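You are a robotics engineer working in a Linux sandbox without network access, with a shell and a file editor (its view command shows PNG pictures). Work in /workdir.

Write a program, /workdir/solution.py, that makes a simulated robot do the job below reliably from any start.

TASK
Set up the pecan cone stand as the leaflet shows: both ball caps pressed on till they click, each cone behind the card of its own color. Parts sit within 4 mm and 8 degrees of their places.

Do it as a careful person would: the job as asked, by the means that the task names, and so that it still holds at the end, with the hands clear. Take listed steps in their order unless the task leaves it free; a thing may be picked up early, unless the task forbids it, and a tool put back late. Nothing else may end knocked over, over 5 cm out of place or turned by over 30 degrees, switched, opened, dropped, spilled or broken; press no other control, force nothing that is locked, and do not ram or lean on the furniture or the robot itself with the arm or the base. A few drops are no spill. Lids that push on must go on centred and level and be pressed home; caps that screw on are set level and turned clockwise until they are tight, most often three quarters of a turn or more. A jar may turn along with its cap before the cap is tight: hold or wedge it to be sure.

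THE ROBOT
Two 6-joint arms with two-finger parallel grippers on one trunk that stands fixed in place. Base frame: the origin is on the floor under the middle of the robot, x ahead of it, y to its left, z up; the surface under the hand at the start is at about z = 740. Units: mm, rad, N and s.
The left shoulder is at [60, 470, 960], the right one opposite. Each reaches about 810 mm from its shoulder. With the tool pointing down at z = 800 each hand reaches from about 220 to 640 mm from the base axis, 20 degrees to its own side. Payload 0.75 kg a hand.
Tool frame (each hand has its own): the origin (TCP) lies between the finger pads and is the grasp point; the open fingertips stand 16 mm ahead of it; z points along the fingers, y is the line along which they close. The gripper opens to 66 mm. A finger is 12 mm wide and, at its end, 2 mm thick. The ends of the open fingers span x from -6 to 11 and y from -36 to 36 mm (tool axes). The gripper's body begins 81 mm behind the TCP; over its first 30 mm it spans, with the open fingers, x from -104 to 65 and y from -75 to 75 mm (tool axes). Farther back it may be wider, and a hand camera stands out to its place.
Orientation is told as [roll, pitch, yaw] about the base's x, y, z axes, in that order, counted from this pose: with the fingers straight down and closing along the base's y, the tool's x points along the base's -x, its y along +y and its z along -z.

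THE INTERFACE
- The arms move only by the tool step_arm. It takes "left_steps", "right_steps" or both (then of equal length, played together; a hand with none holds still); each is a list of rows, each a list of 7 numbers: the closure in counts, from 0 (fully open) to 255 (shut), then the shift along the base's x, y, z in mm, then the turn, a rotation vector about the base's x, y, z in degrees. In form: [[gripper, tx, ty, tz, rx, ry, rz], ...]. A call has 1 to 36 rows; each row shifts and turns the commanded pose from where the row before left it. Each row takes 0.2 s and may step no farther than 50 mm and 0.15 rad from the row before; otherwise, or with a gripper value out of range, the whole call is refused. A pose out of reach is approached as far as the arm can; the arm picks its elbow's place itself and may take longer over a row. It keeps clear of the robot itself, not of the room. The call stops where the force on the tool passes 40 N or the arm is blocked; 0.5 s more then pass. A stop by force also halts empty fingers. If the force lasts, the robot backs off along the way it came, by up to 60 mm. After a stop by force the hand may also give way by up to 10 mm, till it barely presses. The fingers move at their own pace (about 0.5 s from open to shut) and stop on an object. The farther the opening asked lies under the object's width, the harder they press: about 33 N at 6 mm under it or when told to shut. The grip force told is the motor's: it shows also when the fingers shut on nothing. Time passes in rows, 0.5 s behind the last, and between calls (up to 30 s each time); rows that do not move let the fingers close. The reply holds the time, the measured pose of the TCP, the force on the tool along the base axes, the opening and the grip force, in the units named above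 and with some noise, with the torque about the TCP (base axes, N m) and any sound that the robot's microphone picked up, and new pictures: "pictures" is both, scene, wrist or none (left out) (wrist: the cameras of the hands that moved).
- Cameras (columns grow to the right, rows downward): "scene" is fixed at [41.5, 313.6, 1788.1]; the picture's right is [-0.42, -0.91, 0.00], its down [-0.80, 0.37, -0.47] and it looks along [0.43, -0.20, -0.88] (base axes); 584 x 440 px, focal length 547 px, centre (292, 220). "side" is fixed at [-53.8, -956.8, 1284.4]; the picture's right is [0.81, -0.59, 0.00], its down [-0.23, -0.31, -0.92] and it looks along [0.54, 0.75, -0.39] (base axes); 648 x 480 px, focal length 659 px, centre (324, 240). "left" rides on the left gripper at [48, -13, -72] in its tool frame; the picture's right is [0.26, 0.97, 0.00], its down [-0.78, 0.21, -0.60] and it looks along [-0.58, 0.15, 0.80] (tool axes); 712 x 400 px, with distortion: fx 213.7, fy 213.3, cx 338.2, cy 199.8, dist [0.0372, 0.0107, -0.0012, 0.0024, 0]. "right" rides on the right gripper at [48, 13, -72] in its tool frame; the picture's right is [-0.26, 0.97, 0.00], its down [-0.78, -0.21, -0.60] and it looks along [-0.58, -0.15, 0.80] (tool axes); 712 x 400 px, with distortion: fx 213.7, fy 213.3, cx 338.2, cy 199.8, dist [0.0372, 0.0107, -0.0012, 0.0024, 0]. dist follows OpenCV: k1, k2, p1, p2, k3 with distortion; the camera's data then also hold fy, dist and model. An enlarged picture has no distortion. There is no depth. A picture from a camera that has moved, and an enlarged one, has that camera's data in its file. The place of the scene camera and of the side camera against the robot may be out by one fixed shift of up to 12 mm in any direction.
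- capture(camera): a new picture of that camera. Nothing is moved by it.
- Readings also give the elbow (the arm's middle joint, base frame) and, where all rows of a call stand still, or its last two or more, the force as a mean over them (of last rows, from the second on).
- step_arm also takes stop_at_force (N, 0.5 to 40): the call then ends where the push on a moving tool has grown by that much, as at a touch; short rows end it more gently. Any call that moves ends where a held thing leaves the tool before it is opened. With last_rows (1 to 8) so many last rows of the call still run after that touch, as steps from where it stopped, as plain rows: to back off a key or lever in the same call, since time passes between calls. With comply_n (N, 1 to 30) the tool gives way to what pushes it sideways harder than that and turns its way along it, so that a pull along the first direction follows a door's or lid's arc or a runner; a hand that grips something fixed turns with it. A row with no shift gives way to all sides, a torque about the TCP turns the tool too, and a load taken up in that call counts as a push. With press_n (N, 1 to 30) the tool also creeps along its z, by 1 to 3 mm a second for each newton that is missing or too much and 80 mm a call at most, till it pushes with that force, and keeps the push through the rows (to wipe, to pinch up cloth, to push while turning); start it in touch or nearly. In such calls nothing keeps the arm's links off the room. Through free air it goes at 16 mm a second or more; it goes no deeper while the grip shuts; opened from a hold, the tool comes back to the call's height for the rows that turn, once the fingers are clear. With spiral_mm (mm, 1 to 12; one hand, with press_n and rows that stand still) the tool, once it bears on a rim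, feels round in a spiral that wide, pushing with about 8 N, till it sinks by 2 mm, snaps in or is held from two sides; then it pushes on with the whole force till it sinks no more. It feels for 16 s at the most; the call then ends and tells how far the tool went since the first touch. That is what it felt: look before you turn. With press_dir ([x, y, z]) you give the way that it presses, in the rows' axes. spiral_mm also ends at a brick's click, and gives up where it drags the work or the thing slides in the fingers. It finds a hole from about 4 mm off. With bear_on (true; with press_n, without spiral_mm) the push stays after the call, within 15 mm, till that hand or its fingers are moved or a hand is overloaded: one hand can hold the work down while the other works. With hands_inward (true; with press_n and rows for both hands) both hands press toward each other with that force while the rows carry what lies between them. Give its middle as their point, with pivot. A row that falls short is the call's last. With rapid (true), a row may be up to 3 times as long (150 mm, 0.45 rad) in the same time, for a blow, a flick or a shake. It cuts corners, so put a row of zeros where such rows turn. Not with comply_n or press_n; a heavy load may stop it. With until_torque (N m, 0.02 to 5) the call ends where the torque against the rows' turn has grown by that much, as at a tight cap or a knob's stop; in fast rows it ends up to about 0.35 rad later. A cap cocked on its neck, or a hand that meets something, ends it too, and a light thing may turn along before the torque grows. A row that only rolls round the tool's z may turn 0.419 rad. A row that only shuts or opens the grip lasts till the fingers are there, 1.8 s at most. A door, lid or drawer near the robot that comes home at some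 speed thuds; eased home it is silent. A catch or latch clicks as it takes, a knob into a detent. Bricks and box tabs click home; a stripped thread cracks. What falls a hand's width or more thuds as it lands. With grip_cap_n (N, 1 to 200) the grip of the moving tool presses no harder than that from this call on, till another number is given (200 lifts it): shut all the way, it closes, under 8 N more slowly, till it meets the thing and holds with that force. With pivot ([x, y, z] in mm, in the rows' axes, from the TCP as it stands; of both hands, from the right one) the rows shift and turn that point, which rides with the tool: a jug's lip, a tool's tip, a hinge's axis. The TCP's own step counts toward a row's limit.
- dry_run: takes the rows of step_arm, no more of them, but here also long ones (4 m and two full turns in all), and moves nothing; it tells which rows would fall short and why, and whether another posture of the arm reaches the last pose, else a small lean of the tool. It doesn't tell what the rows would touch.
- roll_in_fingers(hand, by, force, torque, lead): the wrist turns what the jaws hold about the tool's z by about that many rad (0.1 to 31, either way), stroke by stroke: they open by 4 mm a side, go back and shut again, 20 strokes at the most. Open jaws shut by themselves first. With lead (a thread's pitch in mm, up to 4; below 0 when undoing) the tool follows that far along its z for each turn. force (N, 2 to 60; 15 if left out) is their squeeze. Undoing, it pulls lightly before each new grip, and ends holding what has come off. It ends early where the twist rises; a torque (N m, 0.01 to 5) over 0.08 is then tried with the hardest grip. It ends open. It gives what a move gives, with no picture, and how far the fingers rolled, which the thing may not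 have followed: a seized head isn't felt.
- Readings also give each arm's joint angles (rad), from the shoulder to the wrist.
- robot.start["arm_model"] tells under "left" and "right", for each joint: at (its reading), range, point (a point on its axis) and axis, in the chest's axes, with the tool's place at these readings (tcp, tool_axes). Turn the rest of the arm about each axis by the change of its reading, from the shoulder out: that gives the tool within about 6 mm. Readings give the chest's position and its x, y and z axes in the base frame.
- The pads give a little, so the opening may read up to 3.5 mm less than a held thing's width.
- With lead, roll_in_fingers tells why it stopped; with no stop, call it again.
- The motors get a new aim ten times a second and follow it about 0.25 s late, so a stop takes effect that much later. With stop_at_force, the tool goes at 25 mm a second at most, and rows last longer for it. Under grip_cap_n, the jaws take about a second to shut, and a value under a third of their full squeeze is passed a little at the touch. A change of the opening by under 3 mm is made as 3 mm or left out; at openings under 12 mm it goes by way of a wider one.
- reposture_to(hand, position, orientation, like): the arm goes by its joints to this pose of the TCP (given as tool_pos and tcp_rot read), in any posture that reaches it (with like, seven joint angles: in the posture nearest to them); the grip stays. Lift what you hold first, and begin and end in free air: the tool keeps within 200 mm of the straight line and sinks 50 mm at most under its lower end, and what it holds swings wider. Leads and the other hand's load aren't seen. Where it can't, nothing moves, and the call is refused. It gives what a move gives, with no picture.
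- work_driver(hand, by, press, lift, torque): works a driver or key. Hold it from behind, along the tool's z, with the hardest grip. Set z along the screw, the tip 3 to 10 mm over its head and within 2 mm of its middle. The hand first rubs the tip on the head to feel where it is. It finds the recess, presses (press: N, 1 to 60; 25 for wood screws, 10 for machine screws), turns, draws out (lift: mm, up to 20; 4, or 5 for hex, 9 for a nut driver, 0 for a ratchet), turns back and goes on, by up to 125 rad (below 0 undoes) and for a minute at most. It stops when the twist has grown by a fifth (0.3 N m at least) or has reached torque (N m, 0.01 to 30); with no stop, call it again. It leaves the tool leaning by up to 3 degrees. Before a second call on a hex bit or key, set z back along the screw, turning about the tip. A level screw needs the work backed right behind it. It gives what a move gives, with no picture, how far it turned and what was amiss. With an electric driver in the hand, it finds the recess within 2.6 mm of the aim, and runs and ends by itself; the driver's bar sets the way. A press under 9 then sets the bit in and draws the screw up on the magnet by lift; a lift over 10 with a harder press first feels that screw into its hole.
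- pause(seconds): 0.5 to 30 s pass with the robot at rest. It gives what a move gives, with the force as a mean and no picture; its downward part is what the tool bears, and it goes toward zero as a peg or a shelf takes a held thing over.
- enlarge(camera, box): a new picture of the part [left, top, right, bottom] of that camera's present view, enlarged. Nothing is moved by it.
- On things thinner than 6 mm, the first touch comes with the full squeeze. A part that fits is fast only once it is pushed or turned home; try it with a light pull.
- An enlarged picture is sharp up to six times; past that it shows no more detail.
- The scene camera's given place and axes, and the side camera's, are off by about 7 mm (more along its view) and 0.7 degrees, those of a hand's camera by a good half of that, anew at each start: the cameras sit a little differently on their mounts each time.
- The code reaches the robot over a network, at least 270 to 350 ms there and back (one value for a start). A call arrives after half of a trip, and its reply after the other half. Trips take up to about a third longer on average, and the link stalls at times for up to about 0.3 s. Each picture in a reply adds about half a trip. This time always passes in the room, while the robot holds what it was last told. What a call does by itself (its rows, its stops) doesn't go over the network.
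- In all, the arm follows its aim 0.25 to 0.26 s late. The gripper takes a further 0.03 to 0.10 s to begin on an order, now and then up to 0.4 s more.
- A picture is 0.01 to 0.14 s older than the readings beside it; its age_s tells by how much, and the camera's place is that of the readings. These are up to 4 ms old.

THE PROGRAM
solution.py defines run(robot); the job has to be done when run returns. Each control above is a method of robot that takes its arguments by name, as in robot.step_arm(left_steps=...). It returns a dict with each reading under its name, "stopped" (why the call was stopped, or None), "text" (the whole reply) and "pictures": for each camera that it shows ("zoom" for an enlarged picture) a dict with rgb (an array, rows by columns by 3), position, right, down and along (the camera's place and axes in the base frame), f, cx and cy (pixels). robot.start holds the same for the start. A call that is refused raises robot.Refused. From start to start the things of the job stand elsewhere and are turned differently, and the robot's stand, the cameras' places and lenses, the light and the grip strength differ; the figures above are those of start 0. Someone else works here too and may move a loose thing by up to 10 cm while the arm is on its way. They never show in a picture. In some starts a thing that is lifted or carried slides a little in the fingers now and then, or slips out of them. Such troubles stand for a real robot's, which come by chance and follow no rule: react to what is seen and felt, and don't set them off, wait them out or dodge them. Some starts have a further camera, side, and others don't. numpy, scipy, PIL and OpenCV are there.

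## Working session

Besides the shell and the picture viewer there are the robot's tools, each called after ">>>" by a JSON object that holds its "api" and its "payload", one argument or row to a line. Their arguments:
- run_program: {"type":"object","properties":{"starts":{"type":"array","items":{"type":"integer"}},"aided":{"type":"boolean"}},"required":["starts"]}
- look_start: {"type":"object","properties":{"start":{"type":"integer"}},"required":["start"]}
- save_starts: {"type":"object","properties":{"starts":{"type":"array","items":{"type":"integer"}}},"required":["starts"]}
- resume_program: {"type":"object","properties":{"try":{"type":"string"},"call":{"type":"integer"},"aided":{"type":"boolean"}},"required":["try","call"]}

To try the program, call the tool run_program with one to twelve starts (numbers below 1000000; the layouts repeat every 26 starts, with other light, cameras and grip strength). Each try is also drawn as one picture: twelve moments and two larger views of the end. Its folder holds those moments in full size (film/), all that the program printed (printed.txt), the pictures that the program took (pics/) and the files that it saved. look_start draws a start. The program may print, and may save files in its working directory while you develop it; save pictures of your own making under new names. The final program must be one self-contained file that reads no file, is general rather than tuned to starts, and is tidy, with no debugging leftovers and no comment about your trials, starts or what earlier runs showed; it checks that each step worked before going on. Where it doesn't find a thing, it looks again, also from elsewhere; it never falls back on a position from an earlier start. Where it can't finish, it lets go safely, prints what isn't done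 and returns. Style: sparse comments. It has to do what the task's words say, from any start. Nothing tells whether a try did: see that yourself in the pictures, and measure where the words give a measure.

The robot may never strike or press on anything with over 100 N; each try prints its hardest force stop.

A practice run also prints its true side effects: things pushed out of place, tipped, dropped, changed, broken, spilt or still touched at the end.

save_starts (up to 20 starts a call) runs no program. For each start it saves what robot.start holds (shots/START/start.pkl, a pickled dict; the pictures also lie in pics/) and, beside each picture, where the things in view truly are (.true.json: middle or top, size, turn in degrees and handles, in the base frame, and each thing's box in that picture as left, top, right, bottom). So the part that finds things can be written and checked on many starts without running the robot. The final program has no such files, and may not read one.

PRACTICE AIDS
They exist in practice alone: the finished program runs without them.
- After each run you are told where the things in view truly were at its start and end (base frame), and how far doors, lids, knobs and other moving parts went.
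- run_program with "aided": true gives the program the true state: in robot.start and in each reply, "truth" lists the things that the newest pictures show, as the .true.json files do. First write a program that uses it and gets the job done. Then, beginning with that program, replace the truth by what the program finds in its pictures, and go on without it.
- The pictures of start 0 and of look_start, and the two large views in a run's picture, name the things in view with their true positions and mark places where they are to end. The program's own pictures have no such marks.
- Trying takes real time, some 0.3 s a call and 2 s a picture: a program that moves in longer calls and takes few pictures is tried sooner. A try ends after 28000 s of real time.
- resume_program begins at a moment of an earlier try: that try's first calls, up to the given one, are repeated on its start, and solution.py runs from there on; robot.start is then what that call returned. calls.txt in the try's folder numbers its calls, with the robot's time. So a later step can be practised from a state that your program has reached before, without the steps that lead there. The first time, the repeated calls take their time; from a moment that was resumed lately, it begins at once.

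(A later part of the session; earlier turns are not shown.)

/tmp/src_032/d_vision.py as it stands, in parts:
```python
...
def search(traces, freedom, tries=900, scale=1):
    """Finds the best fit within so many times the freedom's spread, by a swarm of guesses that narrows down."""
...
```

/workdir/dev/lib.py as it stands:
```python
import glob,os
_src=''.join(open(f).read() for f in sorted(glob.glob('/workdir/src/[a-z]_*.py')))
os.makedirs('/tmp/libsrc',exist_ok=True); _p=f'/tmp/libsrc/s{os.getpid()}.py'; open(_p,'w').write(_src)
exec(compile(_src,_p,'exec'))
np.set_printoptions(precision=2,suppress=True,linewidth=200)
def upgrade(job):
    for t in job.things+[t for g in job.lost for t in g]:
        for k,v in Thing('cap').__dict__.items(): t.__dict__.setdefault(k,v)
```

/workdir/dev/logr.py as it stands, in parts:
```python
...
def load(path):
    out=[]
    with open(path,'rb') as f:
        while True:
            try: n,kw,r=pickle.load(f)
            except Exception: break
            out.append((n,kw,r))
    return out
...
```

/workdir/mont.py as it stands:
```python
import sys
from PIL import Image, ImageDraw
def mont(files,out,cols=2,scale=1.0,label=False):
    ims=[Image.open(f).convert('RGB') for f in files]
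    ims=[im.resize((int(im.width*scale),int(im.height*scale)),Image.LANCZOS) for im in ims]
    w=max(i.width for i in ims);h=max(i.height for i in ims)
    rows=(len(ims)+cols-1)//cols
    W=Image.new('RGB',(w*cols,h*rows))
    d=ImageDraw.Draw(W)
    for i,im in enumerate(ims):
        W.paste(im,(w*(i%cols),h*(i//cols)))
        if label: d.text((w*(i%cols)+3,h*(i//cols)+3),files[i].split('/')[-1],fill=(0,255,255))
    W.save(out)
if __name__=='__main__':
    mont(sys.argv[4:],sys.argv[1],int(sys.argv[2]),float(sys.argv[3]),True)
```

```bash
cd /workdir; f(){ awk -v a=$2 -v b=$3 '{n=$1; gsub(/[\[\]]/,"",n); if (n+0>=a && n+0<=b) print}' runs/032_start$1/dev.txt | grep -v "stops so far: 1, the hardest at 40 N'\]$" | cut -c1-200; }; echo 69; f 69 288 335; echo; f 69 675 690; echo 58; f 58 120 150; echo 61; f 61 314 345
```

```text
69
[288] look29 left0.92 shelf 0.92 d[0.  0.2 0. ] [ 0.   0.  -0.1] lb[ 0.6 -0.7  1.2]0.27 0.1s
[290] review []
[291] descend miss [-1.8  0.4 -1.2] [0.2 0.1 0. ] z 791.0 way [ 1.  1.  1. -1. -1.  1.]
[292] descend miss [-1.2  0.8  0.4] [-0.2  0.2  0.1] z 789.3 way [ 1.  1.  1. -1. -1.  1.]
[293] descend miss [-0.  -0.9 -0. ] [0.2 0.1 0. ] z 789.8 way [ 1.  1.  1. -1. -1.  1.]
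[294] move miss [ 1.6 -1.3 -0.6] [-0.3 -0.3 -0.2] z 760.4 F [-8.3, 5.1, 9.7]
[295] move miss [ 0.1 -0.2  1. ] [-0.3 -0.1  0.3] z 788.7 F [-0.8, -0.3, -7.2]
[296] descend miss [-0.4  0.8 -0.8] [ 0.1 -0.   0.2] z 790.6 way [ 1.  1.  1. -1. -1.  1.]
[297] move miss [ 1.1 -1.  -1. ] [-0.5 -0.2 -0.4] z 760.3 F [-7.6, 4.5, 11.7]
[298] !! stopped in row 1 (left hand): the force on the tool passed its limit at 40 N (the readings are from after the stop); the commanded pose is now the measured one ['stops so far: 1, the hardest 
[298] TROUBLE the left arm was stopped
[298] recover ...
[299] set_fingers 61.1 -> 61.2
[311] review []
[311] recover lost []
[311] grasp left shelf at [333. 327. 740.] lean 10
[312] set_fingers 66 -> 66.0
[315] look30 left0.93 shelf 0.92 d[2.5 0.2 0. ] [ 0.   0.  -0.5] lb[ 0.9 -0.3  1.1]0.30 0.2s
[317] review []
[318] descend miss [-0.6 -0.   0.9] [ 0.1  0.1 -0.1] z 787.6 way [ 1.  1.  1. -1. -1.  1.]
[319] move miss [ 1.2 -0.1 -0.5] [-0.4 -0.1 -0.4] z 759.0 F [-0.2, 0.4, 9.4]
[320] set_fingers 0 -> 53.1
[321] move miss [2.7 0.3 0.8] [-0.2 -0.4  0.4] z 771.1 F [3.5, -3.0, -7.7]
[322] move miss [ 2.6 -0.2  2. ] [-0.5 -0.6  0.1] z 789.0 F [-1.1, 0.5, -7.8]
[322] put_up left back shelf
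[327] look31 left0.86,scene0.87,side0.89 shelf 0.81 d[ 0.2 -1.3  0.1] [ 0.5  0.1 -0.1] | base 0.88 d[-0.3 -0.5  0. ] [ 0.  -0.   0.1] lb[ 0.6 -1.7  0.3]0.48 0.9s
[328] descend miss [ 1.2 -0.5  2.9] [-0.4 -0.2 -0.1] z 897.7 way [ 1.  1.  1. -1. -1.  1.]
[331] look32 left0.84,scene0.87,side0.89 shelf 0.80 d[ 0.   0.2 -0.3] [ 0.  0. -0.] | base 0.88 d[ 0.1  0.  -0. ] [ 0.  -0.  -0.1] lb[ 0.6 -1.5  0.2]0.43 3.1s
[332] descend miss [ 0.8  0.2 -0.9] [-0.1 -0.1 -0.2] z 901.6 way [ 1.  1.  1. -1. -1.  1.]
[333] move miss [1.  0.1 0.6] [-0.1 -0.1 -0. ] z 891.1 F [2.2, -2.0, 1.5]
[334] move miss [-0.9  1.  -2.2] [0.1 0.2 0. ] z 875.8 F [2.3, -3.6, 7.0]
[335] push (4, 4, 4, 0, 0) at [446.2  79.2 875.7] F [-0.7, 1.4, 3.4] w 53.1 

[675] look75 left0.88,scene0.89,side0.91 sign 0.98 d[-0.2 -0.1  0.2] [0.2 0.3 0.6] lb[ 0.4  0.8 -0.2]0.28 0.7s
[675] holds True sign off [0.1 0.2 0.2] tilt 1.4
[675] CHECKPOINT sign wall 1716s
[675] grasp left blue cone at [556. 256. 741.] lean 21
[676] set_fingers 58 -> 58.2
[680] look76 left0.90 blue cone 0.94 d[-0.8  0.4  0. ] [ 0.  -0.   0.3] lb[-0.5 -0.5 -0.3]0.31 0.2s
[682] review []
[683] descend miss [-1.5 -1.4 -2.2] [-0.2  0.6 -0.1] z 811.1 way [ 1.  1.  1. -1. -1.  1.]
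[684] descend miss [-0.1  0.8 -1.2] [0.2 0.  0. ] z 810.2 way [ 1.  1.  1. -1. -1.  1.]
[685] move miss [ 2.5 -1.1  4.5] [-0.5 -0.7  0.3] z 764.6 F [-11.6, 3.9, 3.8]
[686] move miss [-1.7  1.6 -1.9] [0.  0.2 0.1] z 810.8 F [9.2, -3.9, -5.0]
[687] descend miss [ 1.  -0.1  4. ] [ 0.1 -0.1  0. ] z 805.0 way [ 1.  1.  1. -1. -1.  1.]
[688] descend miss [-0.4 -0.4 -0.3] [ 0.1 -0.1 -0.2] z 809.3 way [ 1.  1.  1. -1. -1.  1.]
[689] move miss [-2.9  1.5 -4.4] [-0.   0.4 -0.1] z 775.8 F [-4.7, 2.0, 3.7]
[689] TROUBLE the fingers don't get down round the blue cone
[689] recover ...
58
[121] review []
[122] descend miss [-1.4  0.5 -1.4] [0.3 0.2 0.4] z 801.3 way [ 1.  1.  1.  1. -1.  1.]
[123] descend miss [ 0.5 -1.4 -0.2] [-0.1 -0.2  0. ] z 800.2 way [ 1.  1.  1.  1. -1.  1.]
[124] descend miss [-0.3  0.5  1.2] [-0.  -0.4  0.1] z 798.8 way [ 1.  1.  1.  1. -1.  1.]
[125] move miss [ 3.3 -0.   1.6] [-0.1 -0.6  0. ] z 763.4 F [-4.1, 2.7, 3.2]
[126] move miss [0.8 2.4 1.6] [ 0.4 -0.   0.1] z 798.4 F [1.6, -0.1, -6.2]
[127] descend miss [ 1.8 -0.5  0.9] [ 0.1 -0.   0.1] z 799.1 way [ 1.  1.  1.  1. -1.  1.]
[128] descend miss [-0.3  0.6 -0.2] [-0.   0.1  0.1] z 800.2 way [ 1.  1.  1.  1. -1.  1.]
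[129] move miss [-0.1  1.5 -1.4] [ 0.2 -0.2  0.2] z 767.6 F [-8.9, 4.1, 2.7]
[130] move miss [-1.3  0.7 -0.2] [0.3 0.1 0.1] z 800.2 F [16.1, -8.3, -4.5]
[131] descend miss [ 0.1 -0.3  0.6] [0.2 0.1 0.1] z 799.4 way [ 1.  1.  1.  1. -1.  1.]
[132] move miss [-0.   0.3 -1.5] [0.3 0.1 0. ] z 764.7 F [2.3, -2.3, 2.6]
[133] set_fingers 0 -> 0.0
[133] TROUBLE the fingers missed the base
[133] recover ...
[134] set_fingers 8.0 -> 8.1
[145] review [('base', [472.0, 123.0, 748.0], True), ('shelf', [265.0, 378.0, 745.0], True)]
[145] recover lost []
[145] slide base 9 to [382.  48.] -8
[145] grasp left base at [472. 123. 740.] lean 15
[146] set_fingers 17.5 -> 17.9
[149] look8 left0.95 base 0.95 d[-0.2 -0.3  0. ] [0. 0. 0.] lb[-0.3  0.4  0.5]0.12 0.2s
61
[314] look36 right0.64,scene0.87,side0.76 cap 0.85 d[0.5 0.7 0.2] [ 0.1  0.  -0.1] rb[1.2 0.2 0.3]0.20 0.5s
[314] CHECKPOINT left ball cap wall 829s
[314] grasp right cap at [ 364. -132.  740.] lean 30
[315] set_fingers 36 -> 36.0
[319] look37 right0.97 cap 0.80 d[-0.2 -1.   0. ] [0. 0. 0.] rb[-0.4 -1.6  0.8]0.19 0.1s
[321] review []
[322] descend miss [-0.1 -0.5 -1.2] [-0.3 -0.1  0.4] z 795.7 way [ 1.  1. -1. -1. -1.  1.]
[323] move miss [-0.2 -1.1 -0.1] [-0.2 -0.  -0.2] z 759.6 F [-2.9, -5.2, 3.6]
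[324] set_fingers 0 -> 0.0
[324] TROUBLE the fingers missed the cap
[324] recover ...
[325] set_fingers 8.0 -> 8.2
[336] review [('cap', [299.0, -157.0, 751.0], True)]
[336] recover lost []
[336] grasp right cap at [ 299. -157.  740.] lean 30
[337] set_fingers 36 -> 36.0
[340] look38 right0.79 cap 0.64 d[ 0.7 -0.   0. ] [ 0.  0. -0.] rb[-0.3 -0.5 -0. ]0.10 0.4s
[342] review []
[343] descend miss [ 1.6 -0.1  0.7] [ 0.1 -0.3 -0.1] z 793.8 way [ 1.  1. -1.  1. -1. -1.]
[344] descend miss [0.4 0.3 0.4] [ 0.  -0.2 -0. ] z 794.1 way [ 1.  1. -1.  1. -1. -1.]
[345] move miss [-0.1  0.4  0.5] [ 0. -0.  0.] z 759.0 F [-4.1, -5.0, 3.8]
```

```bash
cd /workdir; export OMP_NUM_THREADS=1; python3 - <<'EOF'
import re,glob,sys,collections
sys.path.insert(0,'dev')
from logr import load
st=collections.defaultdict(list)
for d in sorted(glob.glob('runs/03[12]_*')):
    L=open(d+'/dev.txt').read().split('\n'); kind=None; log=load(d+'/log.pkl')
    for i,l in enumerate(L):
        m=re.search(r'grasp (\w+) (?:\w+ )?(\w+) at',l)
        if m: kind=m.group(2); hand=m.group(1)
        if re.search(r'\] set_fingers 0 ->|!! stopped in row 1',l) and 'move miss' in L[i-1]:
            n=int(l[1:l.index(']')]); z=re.search(r' z ([\d.]+) F \[.*, (.*)\]',L[i-1])
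            st[kind].append((d[-2:],float(z.group(1)),float(z.group(2)),log[n-1][2].get(hand+'_contact_force',[0,0,None])[2]))
for k in ('shelf','cone','cap','base'):
    print(k,' '.join(f'{a}:{z:.0f}/{f:.0f}/{g:.0f}' for a,z,f,g in st[k]))
log=load('runs/032_start69/log.pkl'); print(log[297][2]['text'][:900])
EOF
```

```text
shelf 26:759/6/6 26:760/3/3 26:769/3/3 26:759/3/3 55:759/5/5 55:760/3/3 55:768/4/4 55:759/4/4 57:759/4/4 57:758/3/3 57:769/4/4 57:759/19/19 57:759/4/4 57:759/4/4 57:758/3/3 60:758/5/5 60:758/4/4 60:771/4/4 60:759/7/7 54:760/3/3 54:758/4/4 54:770/4/4 54:760/4/4 58:760/4/4 58:759/4/4 58:769/4/4 58:758/5/5 61:758/5/5 61:759/5/5 61:768/5/5 61:759/7/7 65:759/4/4 65:758/3/3 65:768/4/4 65:770/4/4 65:759/5/5 66:758/3/3 66:757/4/4 66:769/4/4 66:759/3/3 67:761/4/4 67:758/4/4 67:769/4/4 67:759/4/4 68:759/3/3 68:758/3/3 68:768/3/3 68:758/3/3 69:760/9/9 69:759/7/7 69:768/9/9 69:760/12/12
cone 26:768/5/5 26:768/3/3 26:768/3/3 26:770/2/2 26:772/4/4 26:772/3/3 26:770/4/4 26:772/3/3 26:768/5/5 60:768/3/3 60:768/4/4 60:769/3/3 60:772/3/3 60:772/3/3 60:768/3/3 54:768/4/4 54:768/3/3 54:768/3/3 54:771/4/4 54:771/3/3 54:766/5/5 54:772/3/3 54:765/3/3 58:769/4/4 58:770/3/3 58:770/3/3 58:772/3/3 58:770/3/3 58:772/2/2 61:770/3/3 61:768/3/3 61:768/4/4 65:768/4/4 65:768/3/3 65:768/3/3 65:770/2/2 65:770/3/3 65:771/2/2 65:772/3/3 66:768/4/4 66:769/3/3 66:768/2/2 66:769/3/3 66:772/4/4 66:770/3/3 66:770/2/2 67:767/4/4 67:767/2/2 67:768/4/4 67:772/4/4 67:773/3/3 67:773/3/3 67:772/3/3 67:769/4/4 68:768/3/3 68:768/3/3 68:768/4/4
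cap 26:762/2/2 26:763/4/4 55:763/4/4 55:761/3/3 60:763/4/4 60:762/4/4 54:764/3/3 54:760/4/4 58:763/3/3 58:763/3/3 61:764/4/4 61:760/4/4 61:759/4/4 65:764/3/3 65:760/3/3 66:762/4/4 66:761/4/4 67:762/4/4 67:763/4/4 68:764/4/4 68:764/4/4 68:760/4/4
base 26:766/5/5 55:766/5/5 55:764/6/6 57:763/4/4 60:764/3/3 54:764/5/5 58:765/3/3 58:765/8/8 61:767/5/5 65:765/3/3 66:765/3/3 67:766/7/7 67:765/6/6 68:765/3/3 69:767/9/9
time_s: 709.2
left_tool_pos: [331.4, 328.4, 757.3]
left_tcp_rot: [0.007, -0.149, 1.735]
left_contact_force: [-7.6, 4.5, 11.7]
left_moment: [-0.01, -0.19, 0.1]
left_gripper_width: 65.4
left_grip_force: 0.1
left_joint angles: [0.55, 0.403, 0.0, 2.203, -0.176, 0.646, 2.431]
left_elbow: [207.0, 379.8, 1213.0]
right_tool_pos: [156.7, -719.3, 1072.5]
right_tcp_rot: [0.051, -0.033, -1.133]
right_contact_force: [0.1, -0.5, -0.2]
right_moment: [0.02, -0.01, -0.01]
right_gripper_width: 22.5
right_grip_force: 0.0
right_joint angles: [-1.241, -0.321, 0.0, 1.864, 0.054, 1.571, -0.11]
right_elbow: [48.0, -434.1, 1263.1]
left joints allow a turn about the tool's z of: [5.411, -0.524]
chest position: [-0.4, 0.0, 959.8]
chest axes: [[1.0, 0.0, 0.0002], [0.0, 1.0, 0.0001], [-0.0002, -0.0001, 1.0]]
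```

```bash
cd /workdir; f(){ awk -v a=$2 -v b=$3 '{n=$1; gsub(/[\[\]]/,"",n); if (n+0>=a && n+0<=b) print}' runs/032_start$1/dev.txt | grep -v "descend" | cut -c1-200; }; f 68 311 462 | grep -v "move miss" ; python3 dev/mont.py /tmp/v.jpg 1 0.8 runs/032_start68/looks/046.jpg runs/032_start68/looks/047.jpg runs/032_start68/looks/048.jpg
```

```text
[311] look36 right0.78,scene0.89,side0.82 cap 0.82 d[-0.2 -0.2  1. ] [ 0.1 -0.1 -0.1] rb[0.4 0.3 0.4]0.05 0.5s
[311] CHECKPOINT left ball cap wall 841s
[311] grasp right cap at [ 336. -137.  740.] lean 30
[312] set_fingers 36 -> 36.0
[316] look37 right0.90 cap 0.76 d[-1.3  0.8  0. ] [ 0.  0. -0.] rb[-0.1  0.2 -0.9]0.14 0.4s
[318] review []
[321] set_fingers 0 -> 22.6
[323] put_up right right ball cap
[328] look38 right0.79,scene0.86,side0.81 cap 0.61 d[-0.3  0.4  0.7] [-0.  -0.1 -0.1] | base 0.77 d[ 0.4 -0.9  0. ] [-0.  0.  0.] rb[0.1 0.3 0.7]0.10 1.9s
[332] look39 right0.81,scene0.89,side0.76 cap 0.60 d[-0.7 -0.5 -0. ] [ 0. -0.  0.] | base 0.76 d[ 0.1 -0.2  0. ] [ 0. -0.  0.] rb[-0.1  0.1  0.5]0.07 2.0s
[338] holds False right ball cap off [3.9 0.2 5. ] tilt 0.7
[341] look40 right0.76,scene0.91,side0.74 cap 0.65 d[ 2.1  0.6 -1.5] [-0.1  0.1  0. ] | base 0.73 d[0.6 1.  0. ] [ 0.  -0.  -0.4] rb[-0.3  0.1  0.3]0.17 2.6s
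[341] holds False right ball cap off [1.8 0.6 4.3] tilt 0.6
[346] look41 right0.79,scene0.92,side0.77 cap 0.61 d[-1.4 -0.4  0.8] [ 0.  -0.1 -0. ] | base 0.75 d[-0.5 -0.4  0. ] [0.  0.  0.4] rb[-0.1  0.   0.4]0.13 2.2s
[350] holds False right ball cap off [3.6 0.3 5.4] tilt 0.5
[353] look42 right0.78,scene0.91,side0.73 cap 0.60 d[ 1.5  0.3 -0.8] [0.  0.1 0.1] | base 0.73 d[0.5 0.5 0. ] [ 0.  -0.  -0.4] rb[-0.2 -0.1  0.5]0.09 2.2s
[353] holds False right ball cap off [2.6 0.8 5.2] tilt 0.5
[358] look43 right0.80,scene0.86,side0.80 cap 0.67 d[-1.7 -0.3  1. ] [ 0.  -0.1 -0.1] | base 0.77 d[-0.5 -1.   0. ] [0.  0.  0.3] rb[0.1 0.1 0.4]0.14 2.1s
[361] holds False right ball cap off [4.5 0.1 5.5] tilt 0.7
[364] look44 right0.79,scene0.89,side0.73 cap 0.72 d[-1.2 -0.3  0.6] [-0.  -0.2 -0. ] | base 0.72 d[0.6 0.9 0. ] [-0.   0.  -0.6] rb[-0.6  0.1  0.6]0.22 2.3s
[364] holds False right ball cap off [0.3 0.4 6.6] tilt 0.9
[369] look45 right0.80,scene0.90,side0.78 cap 0.69 d[ 0.9  0.4 -0.5] [-0.   0.1  0. ] | base 0.76 d[-0.  -0.6  0. ] [ 0.  -0.   0.7] rb[-0.   0.3  0.4]0.13 2.3s
[373] holds False right ball cap off [4.8 0.1 5.4] tilt 1.1
[376] look46 right0.77,scene0.58,side0.73 cap 0.69 d[-0.3  0.6  0.1] [-0.2  0.  -0.1] | base 0.67 d[2.7 1.1 0. ] [ 0.  -0.   0.2] rb[-0.4  0.9  0.5]0.26 2.0s
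[376] holds False right ball cap off [-0.1 -0.8  6.7] tilt 1.0
[382] look47 right0.49,scene0.24,side0.24 cap 0.65 d[-0.  -0.  -0.1] [ 0.1 -0.2 -0. ] | base 0.19 d[ 0.6  0.1 -0. ] [ 0.  -0.   0.4] rb[-1.3  0.7  0.7]0.36 1.9s
[382] TROUBLE the base isn't to be seen where it should be
[382] recover ...
[393] review []
[393] recover lost []
[393] put_up right right ball cap
[398] look48 right0.31,scene0.61,side0.38 cap 0.72 d[ 0.  -0.4  0.5] [ 0.1 -0.2  0.1] | base 0.23 d[-1.4  0.8  0. ] [ 0.  -0.  -0.6] rb[ 0.2 -0.4  0.4]0.21 2.2s
[398] TROUBLE the base isn't to be seen where it should be
[398] recover ...
[409] review []
[409] recover lost []
[409] lay [ 312. -440.  740.]
[414] look49 right0.69,scene0.99,side0.00 cap 0.78 d[-0.3 -0.1  0.7] [-0.   0.1  0.2] rb[-0.3  0.1  0.5]0.25 1.3s
[418] set_fingers 36 -> 36.0
[420] look50 right0.70 cap 0.71 d[ 0.9 -1.5  0. ] [ 0.  0. -0.] rb[0.1 0.4 0.5]0.14 0.5s
[420] grasp right cap at [ 313. -441.  740.] lean 30
[421] set_fingers 36 -> 36.0
[423] look51 right0.84 cap 0.84 d[-0.5 -0.6  0. ] [0. 0. 0.] rb[0.1 0.2 0.3]0.01 0.1s
[425] review []
[429] set_fingers 0 -> 22.1
[431] put_up right right ball cap
[436] look52 right0.70,scene0.67,side0.37 cap 0.86 d[ 0.9  0.7 -0.5] [ 0.2 -0.1 -0.5] | base 0.52 d[0.1 1.8 0. ] [ 0.  -0.   0.4] rb[ 0.9  0.5 -0.1]0.51 1.4s
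[440] look53 right0.65,scene0.58,side0.36 cap 0.74 d[-0.1 -0.9  0.4] [ 0.4 -0.1 -0.6] | base 0.47 d[0.5 0.9 0. ] [ 0.  -0.  -0.4] rb[ 0.8 -0.5 -0.1]1.27 1.5s
[443] holds False right ball cap off [ 2.5 -3.   0.6] tilt 0.2
[446] look54 right0.77,scene0.92,side0.80 cap 0.80 d[-0.8  1.2 -0.8] [-0.6  0.   0.8] | base 0.82 d[-0.2 -2.2  0. ] [ 0.  -0.   0.3] rb[ 0.1  0.8 -0.1]0.28 0.4s
[446] holds True right ball cap off [-0.2 -0.6  0. ] tilt 0.7
[447] set_fingers 36 -> 36.2
[451] look55 right0.84,scene0.88,side0.85 cap 0.73 d[-1.2 -0.7  1.4] [ 0.1 -0.1 -0.1] rb[ 0.6  0.9 -0.1]0.19 1.4s
[452] set_fingers 7 -> 6.2
[455] push (9, 9, 9) at [493.   14.4 873.5] F [5.2, 2.5, 10.7] w 6.5 
[456] !! None ['heard: snap']
[456] push (13, 13, 13) at [493.3  12.  870.7] F [-1.1, -0.5, 12.8] w 6.5 SNAP
[457] push (0, 0) at [493.1  11.9 871.1] F [-5.4, -5.6, 2.9] w 6.5 SNAP
[461] look56 right0.89,scene0.88,side0.86 cap 0.66 d[-0.4 -0.6 -1. ] [-0.  0.  0.] | base 0.89 d[-0.3 -0.1  0. ] [ 0. -0.  0.] rb[ 0.6  0.6 -0.2]0.11 1.5s
[461] CHECKPOINT right ball cap wall 1268s
[461] grasp left blue cone at [347. 456. 741.] lean 29
[462] set_fingers 58 -> 58.1
python3.13: can't open file '/workdir/dev/mont.py': [Errno 2] No such file or directory
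```

```bash
cd /workdir; find . -name mont.py | head -2; python3 mont.py /tmp/v.jpg 1 0.9 runs/032_start68/looks/039.jpg runs/032_start68/looks/040.jpg runs/032_start68/looks/047.jpg;  awk -v a=328 -v b=362 '{n=$1; gsub(/[\[\]]/,"",n); if (n+0>=a && n+0<=b) print}' runs/032_start68/dev.txt | cut -c1-170
```

```text
./mont.py
[328] look38 right0.79,scene0.86,side0.81 cap 0.61 d[-0.3  0.4  0.7] [-0.  -0.1 -0.1] | base 0.77 d[ 0.4 -0.9  0. ] [-0.  0.  0.] rb[0.1 0.3 0.7]0.10 1.9s
[329] descend miss [0.6 0.7 0.6] [ 0.5 -0.1 -0.1] z 875.8 way [ 1.  1.  1. -1. -1.  1.]
[332] look39 right0.81,scene0.89,side0.76 cap 0.60 d[-0.7 -0.5 -0. ] [ 0. -0.  0.] | base 0.76 d[ 0.1 -0.2  0. ] [ 0. -0.  0.] rb[-0.1  0.1  0.5]0.07 2.0s
[333] descend miss [-0.2  0.   0.3] [-0.1  0.1  0.3] z 875.8 way [ 1.  1.  1. -1. -1.  1.]
[334] move miss [-2.  -0.7 -4.8] [-0.1  0.5 -0.3] z 871.9 F [1.2, 2.8, 7.7]
[335] move miss [-0.4 -0.1 -0.2] [0.1 0.1 0.2] z 879.3 F [0.8, 0.0, -5.3]
[336] descend miss [-0.3  0.8  1.1] [-0.  -0.  -0.2] z 875.0 way [ 1.  1.  1. -1. -1.  1.]
[337] move miss [-0.   0.4 -0.8] [ 0.  -0.1 -0. ] z 867.9 F [1.1, 0.5, 3.2]
[338] move miss [-3.9  0.3 -7.1] [-0.3  0.6  0.1] z 866.1 F [1.1, 0.9, 7.9]
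[338] holds False right ball cap off [3.9 0.2 5. ] tilt 0.7
[341] look40 right0.76,scene0.91,side0.74 cap 0.65 d[ 2.1  0.6 -1.5] [-0.1  0.1  0. ] | base 0.73 d[0.6 1.  0. ] [ 0.  -0.  -0.4] rb[-0.3  0.1  0.3]0.17 2.6s
[341] holds False right ball cap off [1.8 0.6 4.3] tilt 0.6
[342] move miss [ 0.5 -1.1  0.9] [0.2 0.1 0.1] z 879.5 F [0.7, 0.5, -5.4]
[343] descend miss [0.5 0.4 3.6] [ 0.2 -0.2  0.1] z 873.9 way [ 1.  1.  1. -1. -1.  1.]
[346] look41 right0.79,scene0.92,side0.77 cap 0.61 d[-1.4 -0.4  0.8] [ 0.  -0.1 -0. ] | base 0.75 d[-0.5 -0.4  0. ] [0.  0.  0.4] rb[-0.1  0.   0.4]0.13 2.2s
[347] descend miss [-0.5 -1.2 -3.2] [-0.2  0.2 -0.1] z 879.9 way [ 1.  1.  1. -1. -1.  1.]
[348] descend miss [-0.7  0.4 -0.7] [ 0.2 -0.1  0.1] z 877.5 way [ 1.  1.  1. -1. -1.  1.]
[349] move miss [-0.4 -0.4 -2.5] [ 0.1 -0.1  0.1] z 870.3 F [0.2, 1.0, 4.0]
[350] move miss [-3.7  0.1 -7.4] [-0.2  0.5  0.1] z 867.2 F [2.0, -0.1, 8.4]
[350] holds False right ball cap off [3.6 0.3 5.4] tilt 0.5
[353] look42 right0.78,scene0.91,side0.73 cap 0.60 d[ 1.5  0.3 -0.8] [0.  0.1 0.1] | base 0.73 d[0.5 0.5 0. ] [ 0.  -0.  -0.4] rb[-0.2 -0.1  0.5]0.09 2.2s
[353] holds False right ball cap off [2.6 0.8 5.2] tilt 0.5
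[354] move miss [ 2.  -2.4  1.1] [ 0.1  0.1 -0.1] z 879.5 F [1.4, 2.7, -5.7]
[355] descend miss [-0.3 -0.9 -1.8] [-0.1  0.3  0. ] z 879.4 way [ 1.  1.  1. -1. -1.  1.]
[358] look43 right0.80,scene0.86,side0.80 cap 0.67 d[-1.7 -0.3  1. ] [ 0.  -0.1 -0.1] | base 0.77 d[-0.5 -1.   0. ] [0.  0.  0.3] rb[0.1 0.1 0.4]0.14 2.1s
[359] descend miss [0.4 0.8 1.2] [ 0.1 -0.2 -0.1] z 875.4 way [ 1.  1.  1. -1. -1.  1.]
[360] move miss [0.2 0.3 0.1] [ 0.3 -0.1 -0.3] z 867.5 F [-0.6, -2.0, 4.5]
[361] move miss [-4.5  0.5 -7.5] [-0.3  0.7  0.2] z 867.0 F [1.0, 1.7, 8.8]
[361] holds False right ball cap off [4.5 0.1 5.5] tilt 0.7
```

View /tmp/v.jpg

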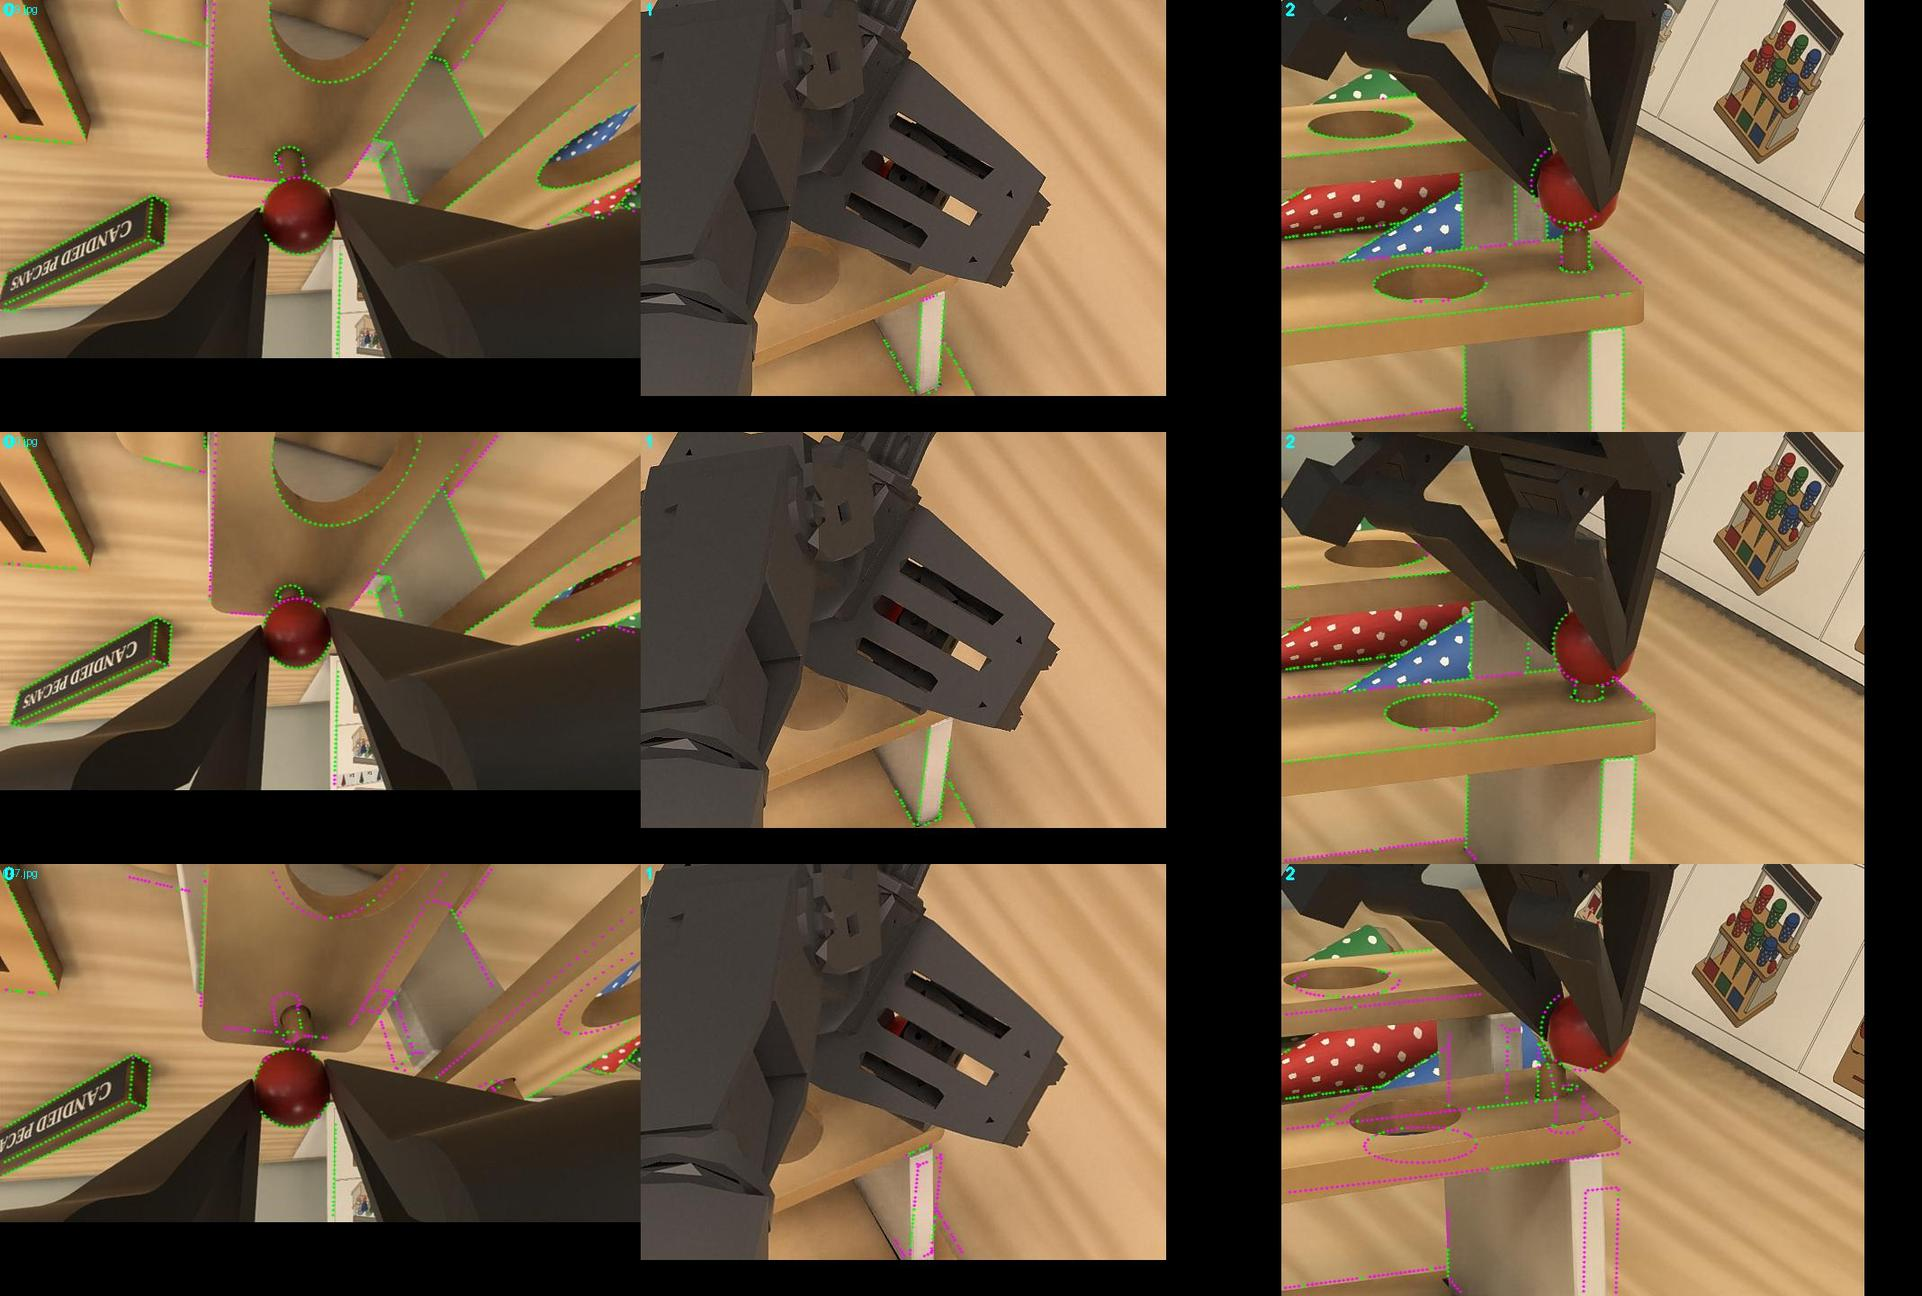

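```bash
cd /workdir; sed -n 1,250p src/d_vision.py; ls shots/*/pics/*side.png | wc -l; ls shots | wc -l; grep -L side runs/03*/dev.txt
```

```text
# ---------------------------------------------------------------- vision

BINS = 16


def tone(rgb):
    """Brightness and two hues, on scales that don't depend on the light."""
    L = np.log(rgb + 25)
    return np.stack([L.mean(-1), 1.6 * (L[..., 0] - L[..., 1]), 1.6 * (L[..., 2] - L[..., 1])], -1)


def edge_distances(img):
    """For each direction of brightening, then for either sense, the distance to such an edge in half pixels."""
    F = cv2.GaussianBlur(tone(img), (0, 0), 0.8)
    F = F - 0.7 * cv2.GaussianBlur(F, (0, 0), 4)
    gx, gy = (cv2.Sobel(F, cv2.CV_32F, *d, scale=1 / 8) for d in ((1, 0), (0, 1)))
    a = 0.5 * np.arctan2(2 * (gx * gy).sum(-1), (gx * gx - gy * gy).sum(-1))
    g = gx * np.cos(a)[..., None] + gy * np.sin(a)[..., None]
    a = a + np.pi * (g[..., 0] < 0)
    size = norm(g, axis=-1)
    low = max(0.008, 2.2 * np.median(size))
    dx, dy = (np.clip(size * f(a) * 10000, -3e4, 3e4).astype(np.int16) for f in (np.cos, np.sin))
    found = cv2.Canny(dx, dy, low * 10000, low * 16000, L2gradient=True) > 0
    rows, cols = np.nonzero(found)
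    a = a[found]
    maps = np.empty((BINS + BINS // 2,) + found.shape, np.uint8)
    for k in range(BINS):
        mask = np.ones(found.shape, np.uint8)
        hit = abs(wrap(a - k * 2 * np.pi / BINS)) < rad(21)
        mask[rows[hit], cols[hit]] = 0
        maps[k] = np.minimum(2 * cv2.distanceTransform(mask, cv2.DIST_L2, 3) + 0.5, 255)
    maps[BINS:] = np.minimum(maps[:BINS // 2], maps[BINS // 2:BINS])
    return maps


class Lens:
    """A camera without distortion at the pose T; screens are what stands in its way."""

    def __init__(self, T, f, c, w, h, screens=()):
        self.T, self.f, self.c, self.w, self.h, self.screens = T, f, np.array(c, float), w, h, list(screens)

    @property
    def eye(self):
        return self.T[:3, 3]

    def project(self, P):
        Q = (P - self.eye) @ self.T[:3, :3]
        depth = np.maximum(Q[..., 2:], 1e-3)
        return self.c + self.f * Q[..., :2] / depth, depth[..., 0]

    def inside(self, uv, margin=3):
        return (uv > margin).all(-1) & (uv < np.array([self.w, self.h]) - 1 - margin).all(-1)

    def slopes(self, P):
        """How the pixels of points move as the points do."""
        Q = (P - self.eye) @ self.T[:3, :3]
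        R = self.T[:3, :3].T
        return (R[None, :2] - (Q[:, :2] / Q[:, 2:])[:, :, None] * R[2]) * (self.f / Q[:, 2])[:, None, None]


class View(Lens):
    """An enlarged picture of a camera."""

    def __init__(self, picture, camera=None):
        self.rgb, self.camera = np.asarray(picture["rgb"]), camera
        super().__init__(camera_pose(picture), float(picture["f"]), (picture["cx"] - 0.5, picture["cy"] - 0.5),
                         *self.rgb.shape[1::-1])
        self.smooth = cv2.GaussianBlur(self.rgb.astype(np.float32), (0, 0), 0.7)
        self.grain = float(np.median(norm(np.diff(tone(self.smooth[::5]), axis=1), axis=-1)))
        self.paints, self.doubt = {}, (2.0, 0.3)

    @cached_property
    def distances(self):
        return edge_distances(self.smooth)

    def painted(self, paint):
        if not self.paints:
            r, g, b = np.moveaxis(np.log(self.smooth + 12), -1, 0)
            light = np.percentile(g[::4, ::4], 75)
            self.paints = {"red": (r - g > 0.62) & (g - b < 0.33 * (r - g)), "green": (g - r > 0.1) & (g - b > 0.2),
                           "blue": (b - r > 0.15) & (b > g), "dark": g < light - 0.5,
                           "white": (r - b < 0.42) & (abs(r - g) < 0.25) & (g > light - 0.6)}
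        return self.paints[paint]

    def pixels(self, P):
        """Rows and columns of points, and which of them lie in the picture."""
        uv = self.project(P)[0] + 0.5
        u, v = np.clip(uv[..., 0], 0, self.w - 1), np.clip(uv[..., 1], 0, self.h - 1)
        return v.astype(np.int32), u.astype(np.int32), (u == uv[..., 0]) & (v == uv[..., 1])

    def closeness(self, P, bins, width):
        v, u, shown = self.pixels(P)
        near = (1 / (1 + (np.arange(256) / (2 * width)) ** 2)).astype(np.float32)
        return np.where(shown, near[self.distances[bins, v, u]], 0.25)

    def covered(self, things=()):
        mask = np.zeros((self.h, self.w), np.uint8)
        for thing in self.screens + list(things):
            for corners in thing.shape.corners:
                uv, depth = self.project(apply(thing.T, corners))
                if depth.min() > 3:
                    cv2.fillConvexPoly(mask, cv2.convexHull(uv.astype(np.int32)), 1)
        return mask > 0


def camera_pose(picture):
    return squared_up(pose(np.column_stack([picture[k] for k in ("right", "down", "along")]), picture["position"]))


def in_sight(eye, P, things):
    clear = np.ones(len(P), bool)
    for thing in things:
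        back = inv(thing.T)
        clear &= ~hides(thing.shape, apply(back, eye), apply(back, P), thing.blur)
    return clear


class Trace:
    """The edge points of some things that a view should show; with others None, wherever they fall."""

    def __init__(self, view, things, others=(), pitch=5.0, most=400):
        rows = [np.zeros((0, 11))]
        screens = list(things) if others is None else list({id(t): t for t in (*things, *others, *view.screens)}.values())
        for i, thing in enumerate(things):
            eye = apply(inv(thing.T), view.eye)
            E = thing.shape.seen_from(eye)
            P = apply(thing.T, E[:, :3])
            uv, depth = view.project(P)
            ahead = view.project(P + E[:, 3:6] @ thing.T[:3, :3].T * E[:, 9:10])[0]
            ok = (view.inside(uv) | (others is None)) & (depth > 15)
            walked = np.cumsum(np.minimum(norm(ahead - uv, axis=1), pitch) * ok) // pitch
            ok &= np.diff(walked, prepend=0) > 0
            E, P = E[ok], P[ok]
            if len(E):
                ok = ~hides(thing.shape, eye, E[:, :3], -0.4) & (P[:, 2] > TABLE - 3)
                ok &= in_sight(view.eye, P, [t for t in screens if t is not thing])
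                rows.append(np.c_[E[ok, :9], E[ok, 10], np.full(ok.sum(), i)])
        rows = np.vstack(rows)
        if len(rows) > most:
            rows = rows[np.linspace(0, len(rows) - 1, most).astype(int)]
        self.view, self.things, self.rows = view, list(things), rows
        self.signed, self.owner = rows[:, 9] > 0, rows[:, 10].astype(int)
        self.update()

    def __len__(self):
        return len(self.rows)

    def update(self):
        T = np.array([t.T for t in self.things])[self.owner]
        turn = lambda v: np.einsum("nij,nj->ni", T[:, :3, :3], v)
        self.P = turn(self.rows[:, :3]) + T[:, :3, 3]
        self.uv, self.depth = self.view.project(self.P)
        self.J = self.view.slopes(self.P)
        self.along = unit(np.einsum("nij,nj->ni", self.J, turn(self.rows[:, 3:6])))
        self.across = self.along[:, ::-1] * [1, -1]
        into = np.einsum("nij,nj->ni", self.J, turn(self.rows[:, 6:9]))
        self.across *= np.where((into * self.across).sum(1) < 0, -1, 1)[:, None]

    def bins(self):
        k = np.round(np.arctan2(self.across[:, 1], self.across[:, 0]) * BINS / (2 * np.pi)).astype(int)
        return np.where(self.signed, k % BINS, BINS + k % (BINS // 2))

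    def motion(self, pivot):
        """Shifts across the edges, in pixels, for a twist of the things about pivot."""
        n = np.einsum("ni,nij->nj", self.across, self.J)
        return np.c_[n, np.cross(self.P - pivot, n)]

    def measure(self, reach):
        """Offsets to the edges in the picture, across each edge, and how clear these are."""
        half = int(2 * reach) + 3
        s = np.arange(-half, half + 1) * 0.5
        grid = (self.uv[:, None, None] + self.along[:, None, None] * np.array([-1.5, 0, 1.5])[None, :, None, None]
                + self.across[:, None, None] * s[None, None, :, None]).reshape(-1, len(s), 2).astype(np.float32)
        strip = cv2.remap(self.view.smooth, grid, None, cv2.INTER_LINEAR, borderMode=cv2.BORDER_REPLICATE)
        strip = strip.reshape(len(self), 3, len(s), 3).mean(1)
        g = (strip[:, 2:] - strip[:, :-2]) / (strip.mean(1, keepdims=True) + 25)
        g = np.stack([g.mean(-1), 1.6 * (g[..., 0] - g[..., 1]), 1.6 * (g[..., 2] - g[..., 1])], -1)
        size = norm(g, axis=-1)
        size *= ~self.signed[:, None] | (g[..., 0] > 0)
        mid, left, right = size[:, 1:-1], size[:, :-2], size[:, 2:]
        peak = (mid > left) & (mid >= right) & (mid > max(0.012, 1.3 * self.view.grain))
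        s = s[2:-2]
        k = np.argmax(peak * np.sqrt(np.minimum(mid, 0.1)) * np.exp(-0.5 * (s / (0.6 * reach)) ** 2), 1)
        i = np.arange(len(self))
        mid, left, right = mid[i, k], left[i, k], right[i, k]
        offset = s[k] + 0.25 * (right - left) / np.maximum(2 * mid - left - right, 1e-9) * peak[i, k]
        return offset, peak[i, k] * np.minimum(mid / 0.04, 1)

    def hits(self):
        """How well each point lies on an edge, from 0 to 1."""
        if not len(self):
            return np.zeros(0)
        self.update()
        offset, clear = self.measure(2.5)
        return clear * np.exp(-(offset / 1.5) ** 4)


def support(traces, thing=None):
    """The share of the points that lie on an edge, a little less where they are few."""
    hits = [t.hits()[[thing in (None, t.things[i]) for i in t.owner]] for t in traces if len(t)]
    hits = np.concatenate(hits + [np.zeros(0)])
    return float(hits.sum() / (len(hits) + 4))


def spread(shift, turn, R=None):
    """The square root of a twist's covariance: mm and degrees along the axes R."""
    L = np.diag(np.r_[np.ones(3) * shift, np.ones(3) * rad(turn)])
    return L if R is None else np.kron(np.eye(2), R) @ L


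def sliding(shift, turn):
    return spread((shift, shift, 0), (0, 0, turn))[:, [0, 1, 5]]


class Freedom:
    """Views or things that may move together by the twist L @ z about pivot, with z of unit spread."""

    def __init__(self, members, L, pivot, moved=np.zeros(6)):
        self.members, self.L, self.pivot = list(members), L, np.array(pivot, float)
        self.z = np.linalg.lstsq(L, moved)[0]

    def set(self, z):
        M = twist(self.L @ z, self.pivot) @ inv(twist(self.L @ self.z, self.pivot))
        self.z = np.array(z)
        for member in self.members:
            member.T = M @ member.T

    def moves(self, trace):
        return np.array([t in self.members for t in trace.things], float)[trace.owner] - (trace.view in self.members)

    def motion(self, trace):
        moves = self.moves(trace)
        if not moves.any():
            return np.zeros((len(trace), len(self.z)))
        return moves[:, None] * trace.motion(self.pivot + (self.L @ self.z)[:3]) @ self.L


class Swell:
    """Shading makes round things look a little thicker or thinner than they are, which mustn't pass for distance."""

    z = np.zeros(1)

    def __init__(self, view):
        self.view = view

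    def set(self, z):
        pass

26
26
```

```bash
cd /workdir; export OMP_NUM_THREADS=1; cat dev/replay.py dev/fitbench.py; (timeout 1500 python3 dev/replay.py 032_start68 /tmp/src_032 > /tmp/rp68.txt 2>&1 &); sleep 1; echo started
```

```text
"""replays a logged run with the code that made it, and stores the state before each fit: replay.py run [srcdir]"""
import sys,os,glob,pickle,io; sys.path.insert(0,'/workdir/dev')
import numpy as np, hooks
from logr import load,pic
run_=sys.argv[1]; srcdir=sys.argv[2] if len(sys.argv)>2 else '/workdir/src'
G={'__name__':'<solution>'}; exec(compile(''.join(open(f).read() for f in sorted(glob.glob(srcdir+'/[a-z]_*.py'))),'src','exec'),G)
L=load(f'/workdir/runs/{run_}/log.pkl')
class Replay:
    class Refused(Exception): pass
    def __init__(s): s.n=0; s.start=s.full(0)
    def full(s,i):
        r=dict(L[i][2]); r['pictures']={c:dict(pic(p),index=i) for c,p in r['pictures'].items()}; return r
    def __getattr__(s,name):
        def call(**kw):
            if s.n+1>=len(L): raise SystemExit('end')
            n,k,r=L[s.n+1]
            if n!=name:
                if name=='reposture_to': raise s.Refused()
                raise SystemExit(f'diverged at {s.n+1}: {name} vs {n}')
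            s.n+=1; return s.full(s.n)
        return call
robot=Replay(); hooks.Ctx.G=G; hooks.Ctx.log=robot
out=f'/workdir/runs/{run_}/fits'; os.makedirs(out,exist_ok=True)
vi=G['View'].__init__
def vi2(s,p,camera=None): vi(s,p,camera); s.index=p.get('index')
G['View'].__init__=vi2
def dump(name,job,views,extra):
    for l in job.lenses.values():
        for a in ('rgb','smooth','distances','paints'): l.__dict__.pop(a,None)
    with open(f'{out}/{name}.pkl','wb') as f: hooks.P(f).dump((job,[(v.index,v.camera,v.T,v.screens,v.doubt) for v in views],extra))
cnt=[0]; fit=G['Scene'].fit; review=G['Scene'].review
def fit2(s,views,focus):
    cnt[0]+=1; dump(f'f{cnt[0]:03d}',s,views,focus); return fit(s,views,focus)
def review2(s,views,sought=None):
    dump(f'r{robot.n:04d}',s,views,sought); return review(s,views,sought)
G['Scene'].fit=fit2; G['Scene'].review=review2
G['run'](robot); print(run_,'done',robot.n,cnt[0])
"""fitbench.py out run... : refits the stored looks, beside the logged results"""
import sys,re,glob,time; sys.path.insert(0,'/workdir/dev')
from lib import *; from fb import *
out=open(sys.argv[1],'w')
for run_ in sys.argv[2:]:
    old={int(m[1]):m[2] for m in re.finditer(r'look(\d+) (.*)',open(f'/workdir/runs/{run_}/dev.txt').read())}
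    for f in sorted(glob.glob(f'/workdir/runs/{run_}/fits/f*.pkl')):
        n=int(f[-7:-4]); job,views,focus=state(globals(),run_,f'f{n:03d}'); T0={t:t.T.copy() for t in focus}; t0=time.process_time()
        sure=job.fit(views,focus); dt=time.process_time()-t0
        o=re.findall(r'(\d\.\d\d) d\[([^\]]*)\]',old[n]); s0=[float(a) for a,b in o]; d0=np.array([list(map(float,b.split())) for a,b in o])
        d=np.array([untwist(t.T@inv(T0[t]),T0[t][:3,3])[:3] for t in focus]); dd=d-d0
        rel=dd[0]-dd[1] if len(dd)>1 else dd[0]
        sup0=np.mean([float(x) for x in re.findall(r'[a-z](\d\.\d\d)',old[n].split()[0])]); sup=np.mean([support([Trace(v,job.things)]) for v in views])
        print(run_[-2:],n,str(next(iter(focus))).replace(' ','_'),len(views),f'{s0[0]:.2f} {sure[0]:.2f} {sup0:.2f} {sup:.2f} {norm(rel):.1f} {dt:.1f}',rel.round(1),file=out,flush=True)
started
```

>>> {"api": "save_starts", "payload": {
  "starts": [1000,1001,1002,1003,2004,3005,40006,50007,600008,700009,811110,922211]
}}

```text
shots/1000: start.pkl, pics/000_scene.true.json, pics/000_right.true.json, pics/000_left.true.json, pics/000_side.true.json
shots/1001: start.pkl, pics/000_scene.true.json, pics/000_right.true.json, pics/000_left.true.json, pics/000_side.true.json
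shots/1002: start.pkl, pics/000_scene.true.json, pics/000_right.true.json, pics/000_left.true.json, pics/000_side.true.json
shots/1003: start.pkl, pics/000_scene.true.json, pics/000_right.true.json, pics/000_left.true.json, pics/000_side.true.json
shots/2004: start.pkl, pics/000_scene.true.json, pics/000_right.true.json, pics/000_left.true.json, pics/000_side.true.json
shots/3005: start.pkl, pics/000_scene.true.json, pics/000_right.true.json, pics/000_left.true.json, pics/000_side.true.json
shots/40006: start.pkl, pics/000_scene.true.json, pics/000_right.true.json, pics/000_left.true.json, pics/000_side.true.json
shots/50007: start.pkl, pics/000_scene.true.json, pics/000_right.true.json, pics/000_left.true.json, pics/000_side.true.json
shots/600008: start.pkl, pics/000_scene.true.json, pics/000_right.true.json, pics/000_left.true.json, pics/000_side.true.json
shots/700009: start.pkl, pics/000_scene.true.json, pics/000_right.true.json, pics/000_left.true.json, pics/000_side.true.json
shots/811110: start.pkl, pics/000_scene.true.json, pics/000_right.true.json, pics/000_left.true.json, pics/000_side.true.json
shots/922211: start.pkl, pics/000_scene.true.json, pics/000_right.true.json, pics/000_left.true.json, pics/000_side.true.json
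```

```bash
cd /workdir; python3 - <<'EOF'
import json,glob
def get(n):
    out={}
    for f in glob.glob(f'shots/{n}/pics/*.true.json'):
        d=json.load(open(f)); d=d if isinstance(d,list) else d.get('things',d)
        for t in d: out[t['name']]=(t.get('middle'),t.get('turn',t.get('turned')))
    return out
print(open('shots/1000/pics/000_scene.true.json').read()[:300])
for n in (1000,1001,2004,600008,922211):
    a,b=get(n),get(n%26); print(n,n%26,[(a.get(k),b.get(k)) for k in ('sign board','stand base')])
EOF
```

```text
{"time_s": 0.0, "things": [{"name": "stand base", "centre": [530.0, 69.0, 748.0], "size": [256.0, 172.0, 16.0], "yaw": -93.0, "tilt": 0, "foot_top_z": [740.0, 756.0], "box": [290, 171, 401, 269]}, {"name": "end board", "centre": [425.0, -132.0, 812.0], "size": [10.0, 128.0, 132.0], "yaw": -86.0, "ti
1000 12 [((None, None), (None, None)), ((None, None), (None, None))]
1001 13 [((None, None), (None, None)), ((None, None), (None, None))]
2004 2 [((None, None), (None, None)), ((None, None), (None, None))]
600008 6 [((None, None), (None, None)), ((None, None), (None, None))]
922211 17 [((None, None), (None, None)), ((None, None), (None, None))]
```

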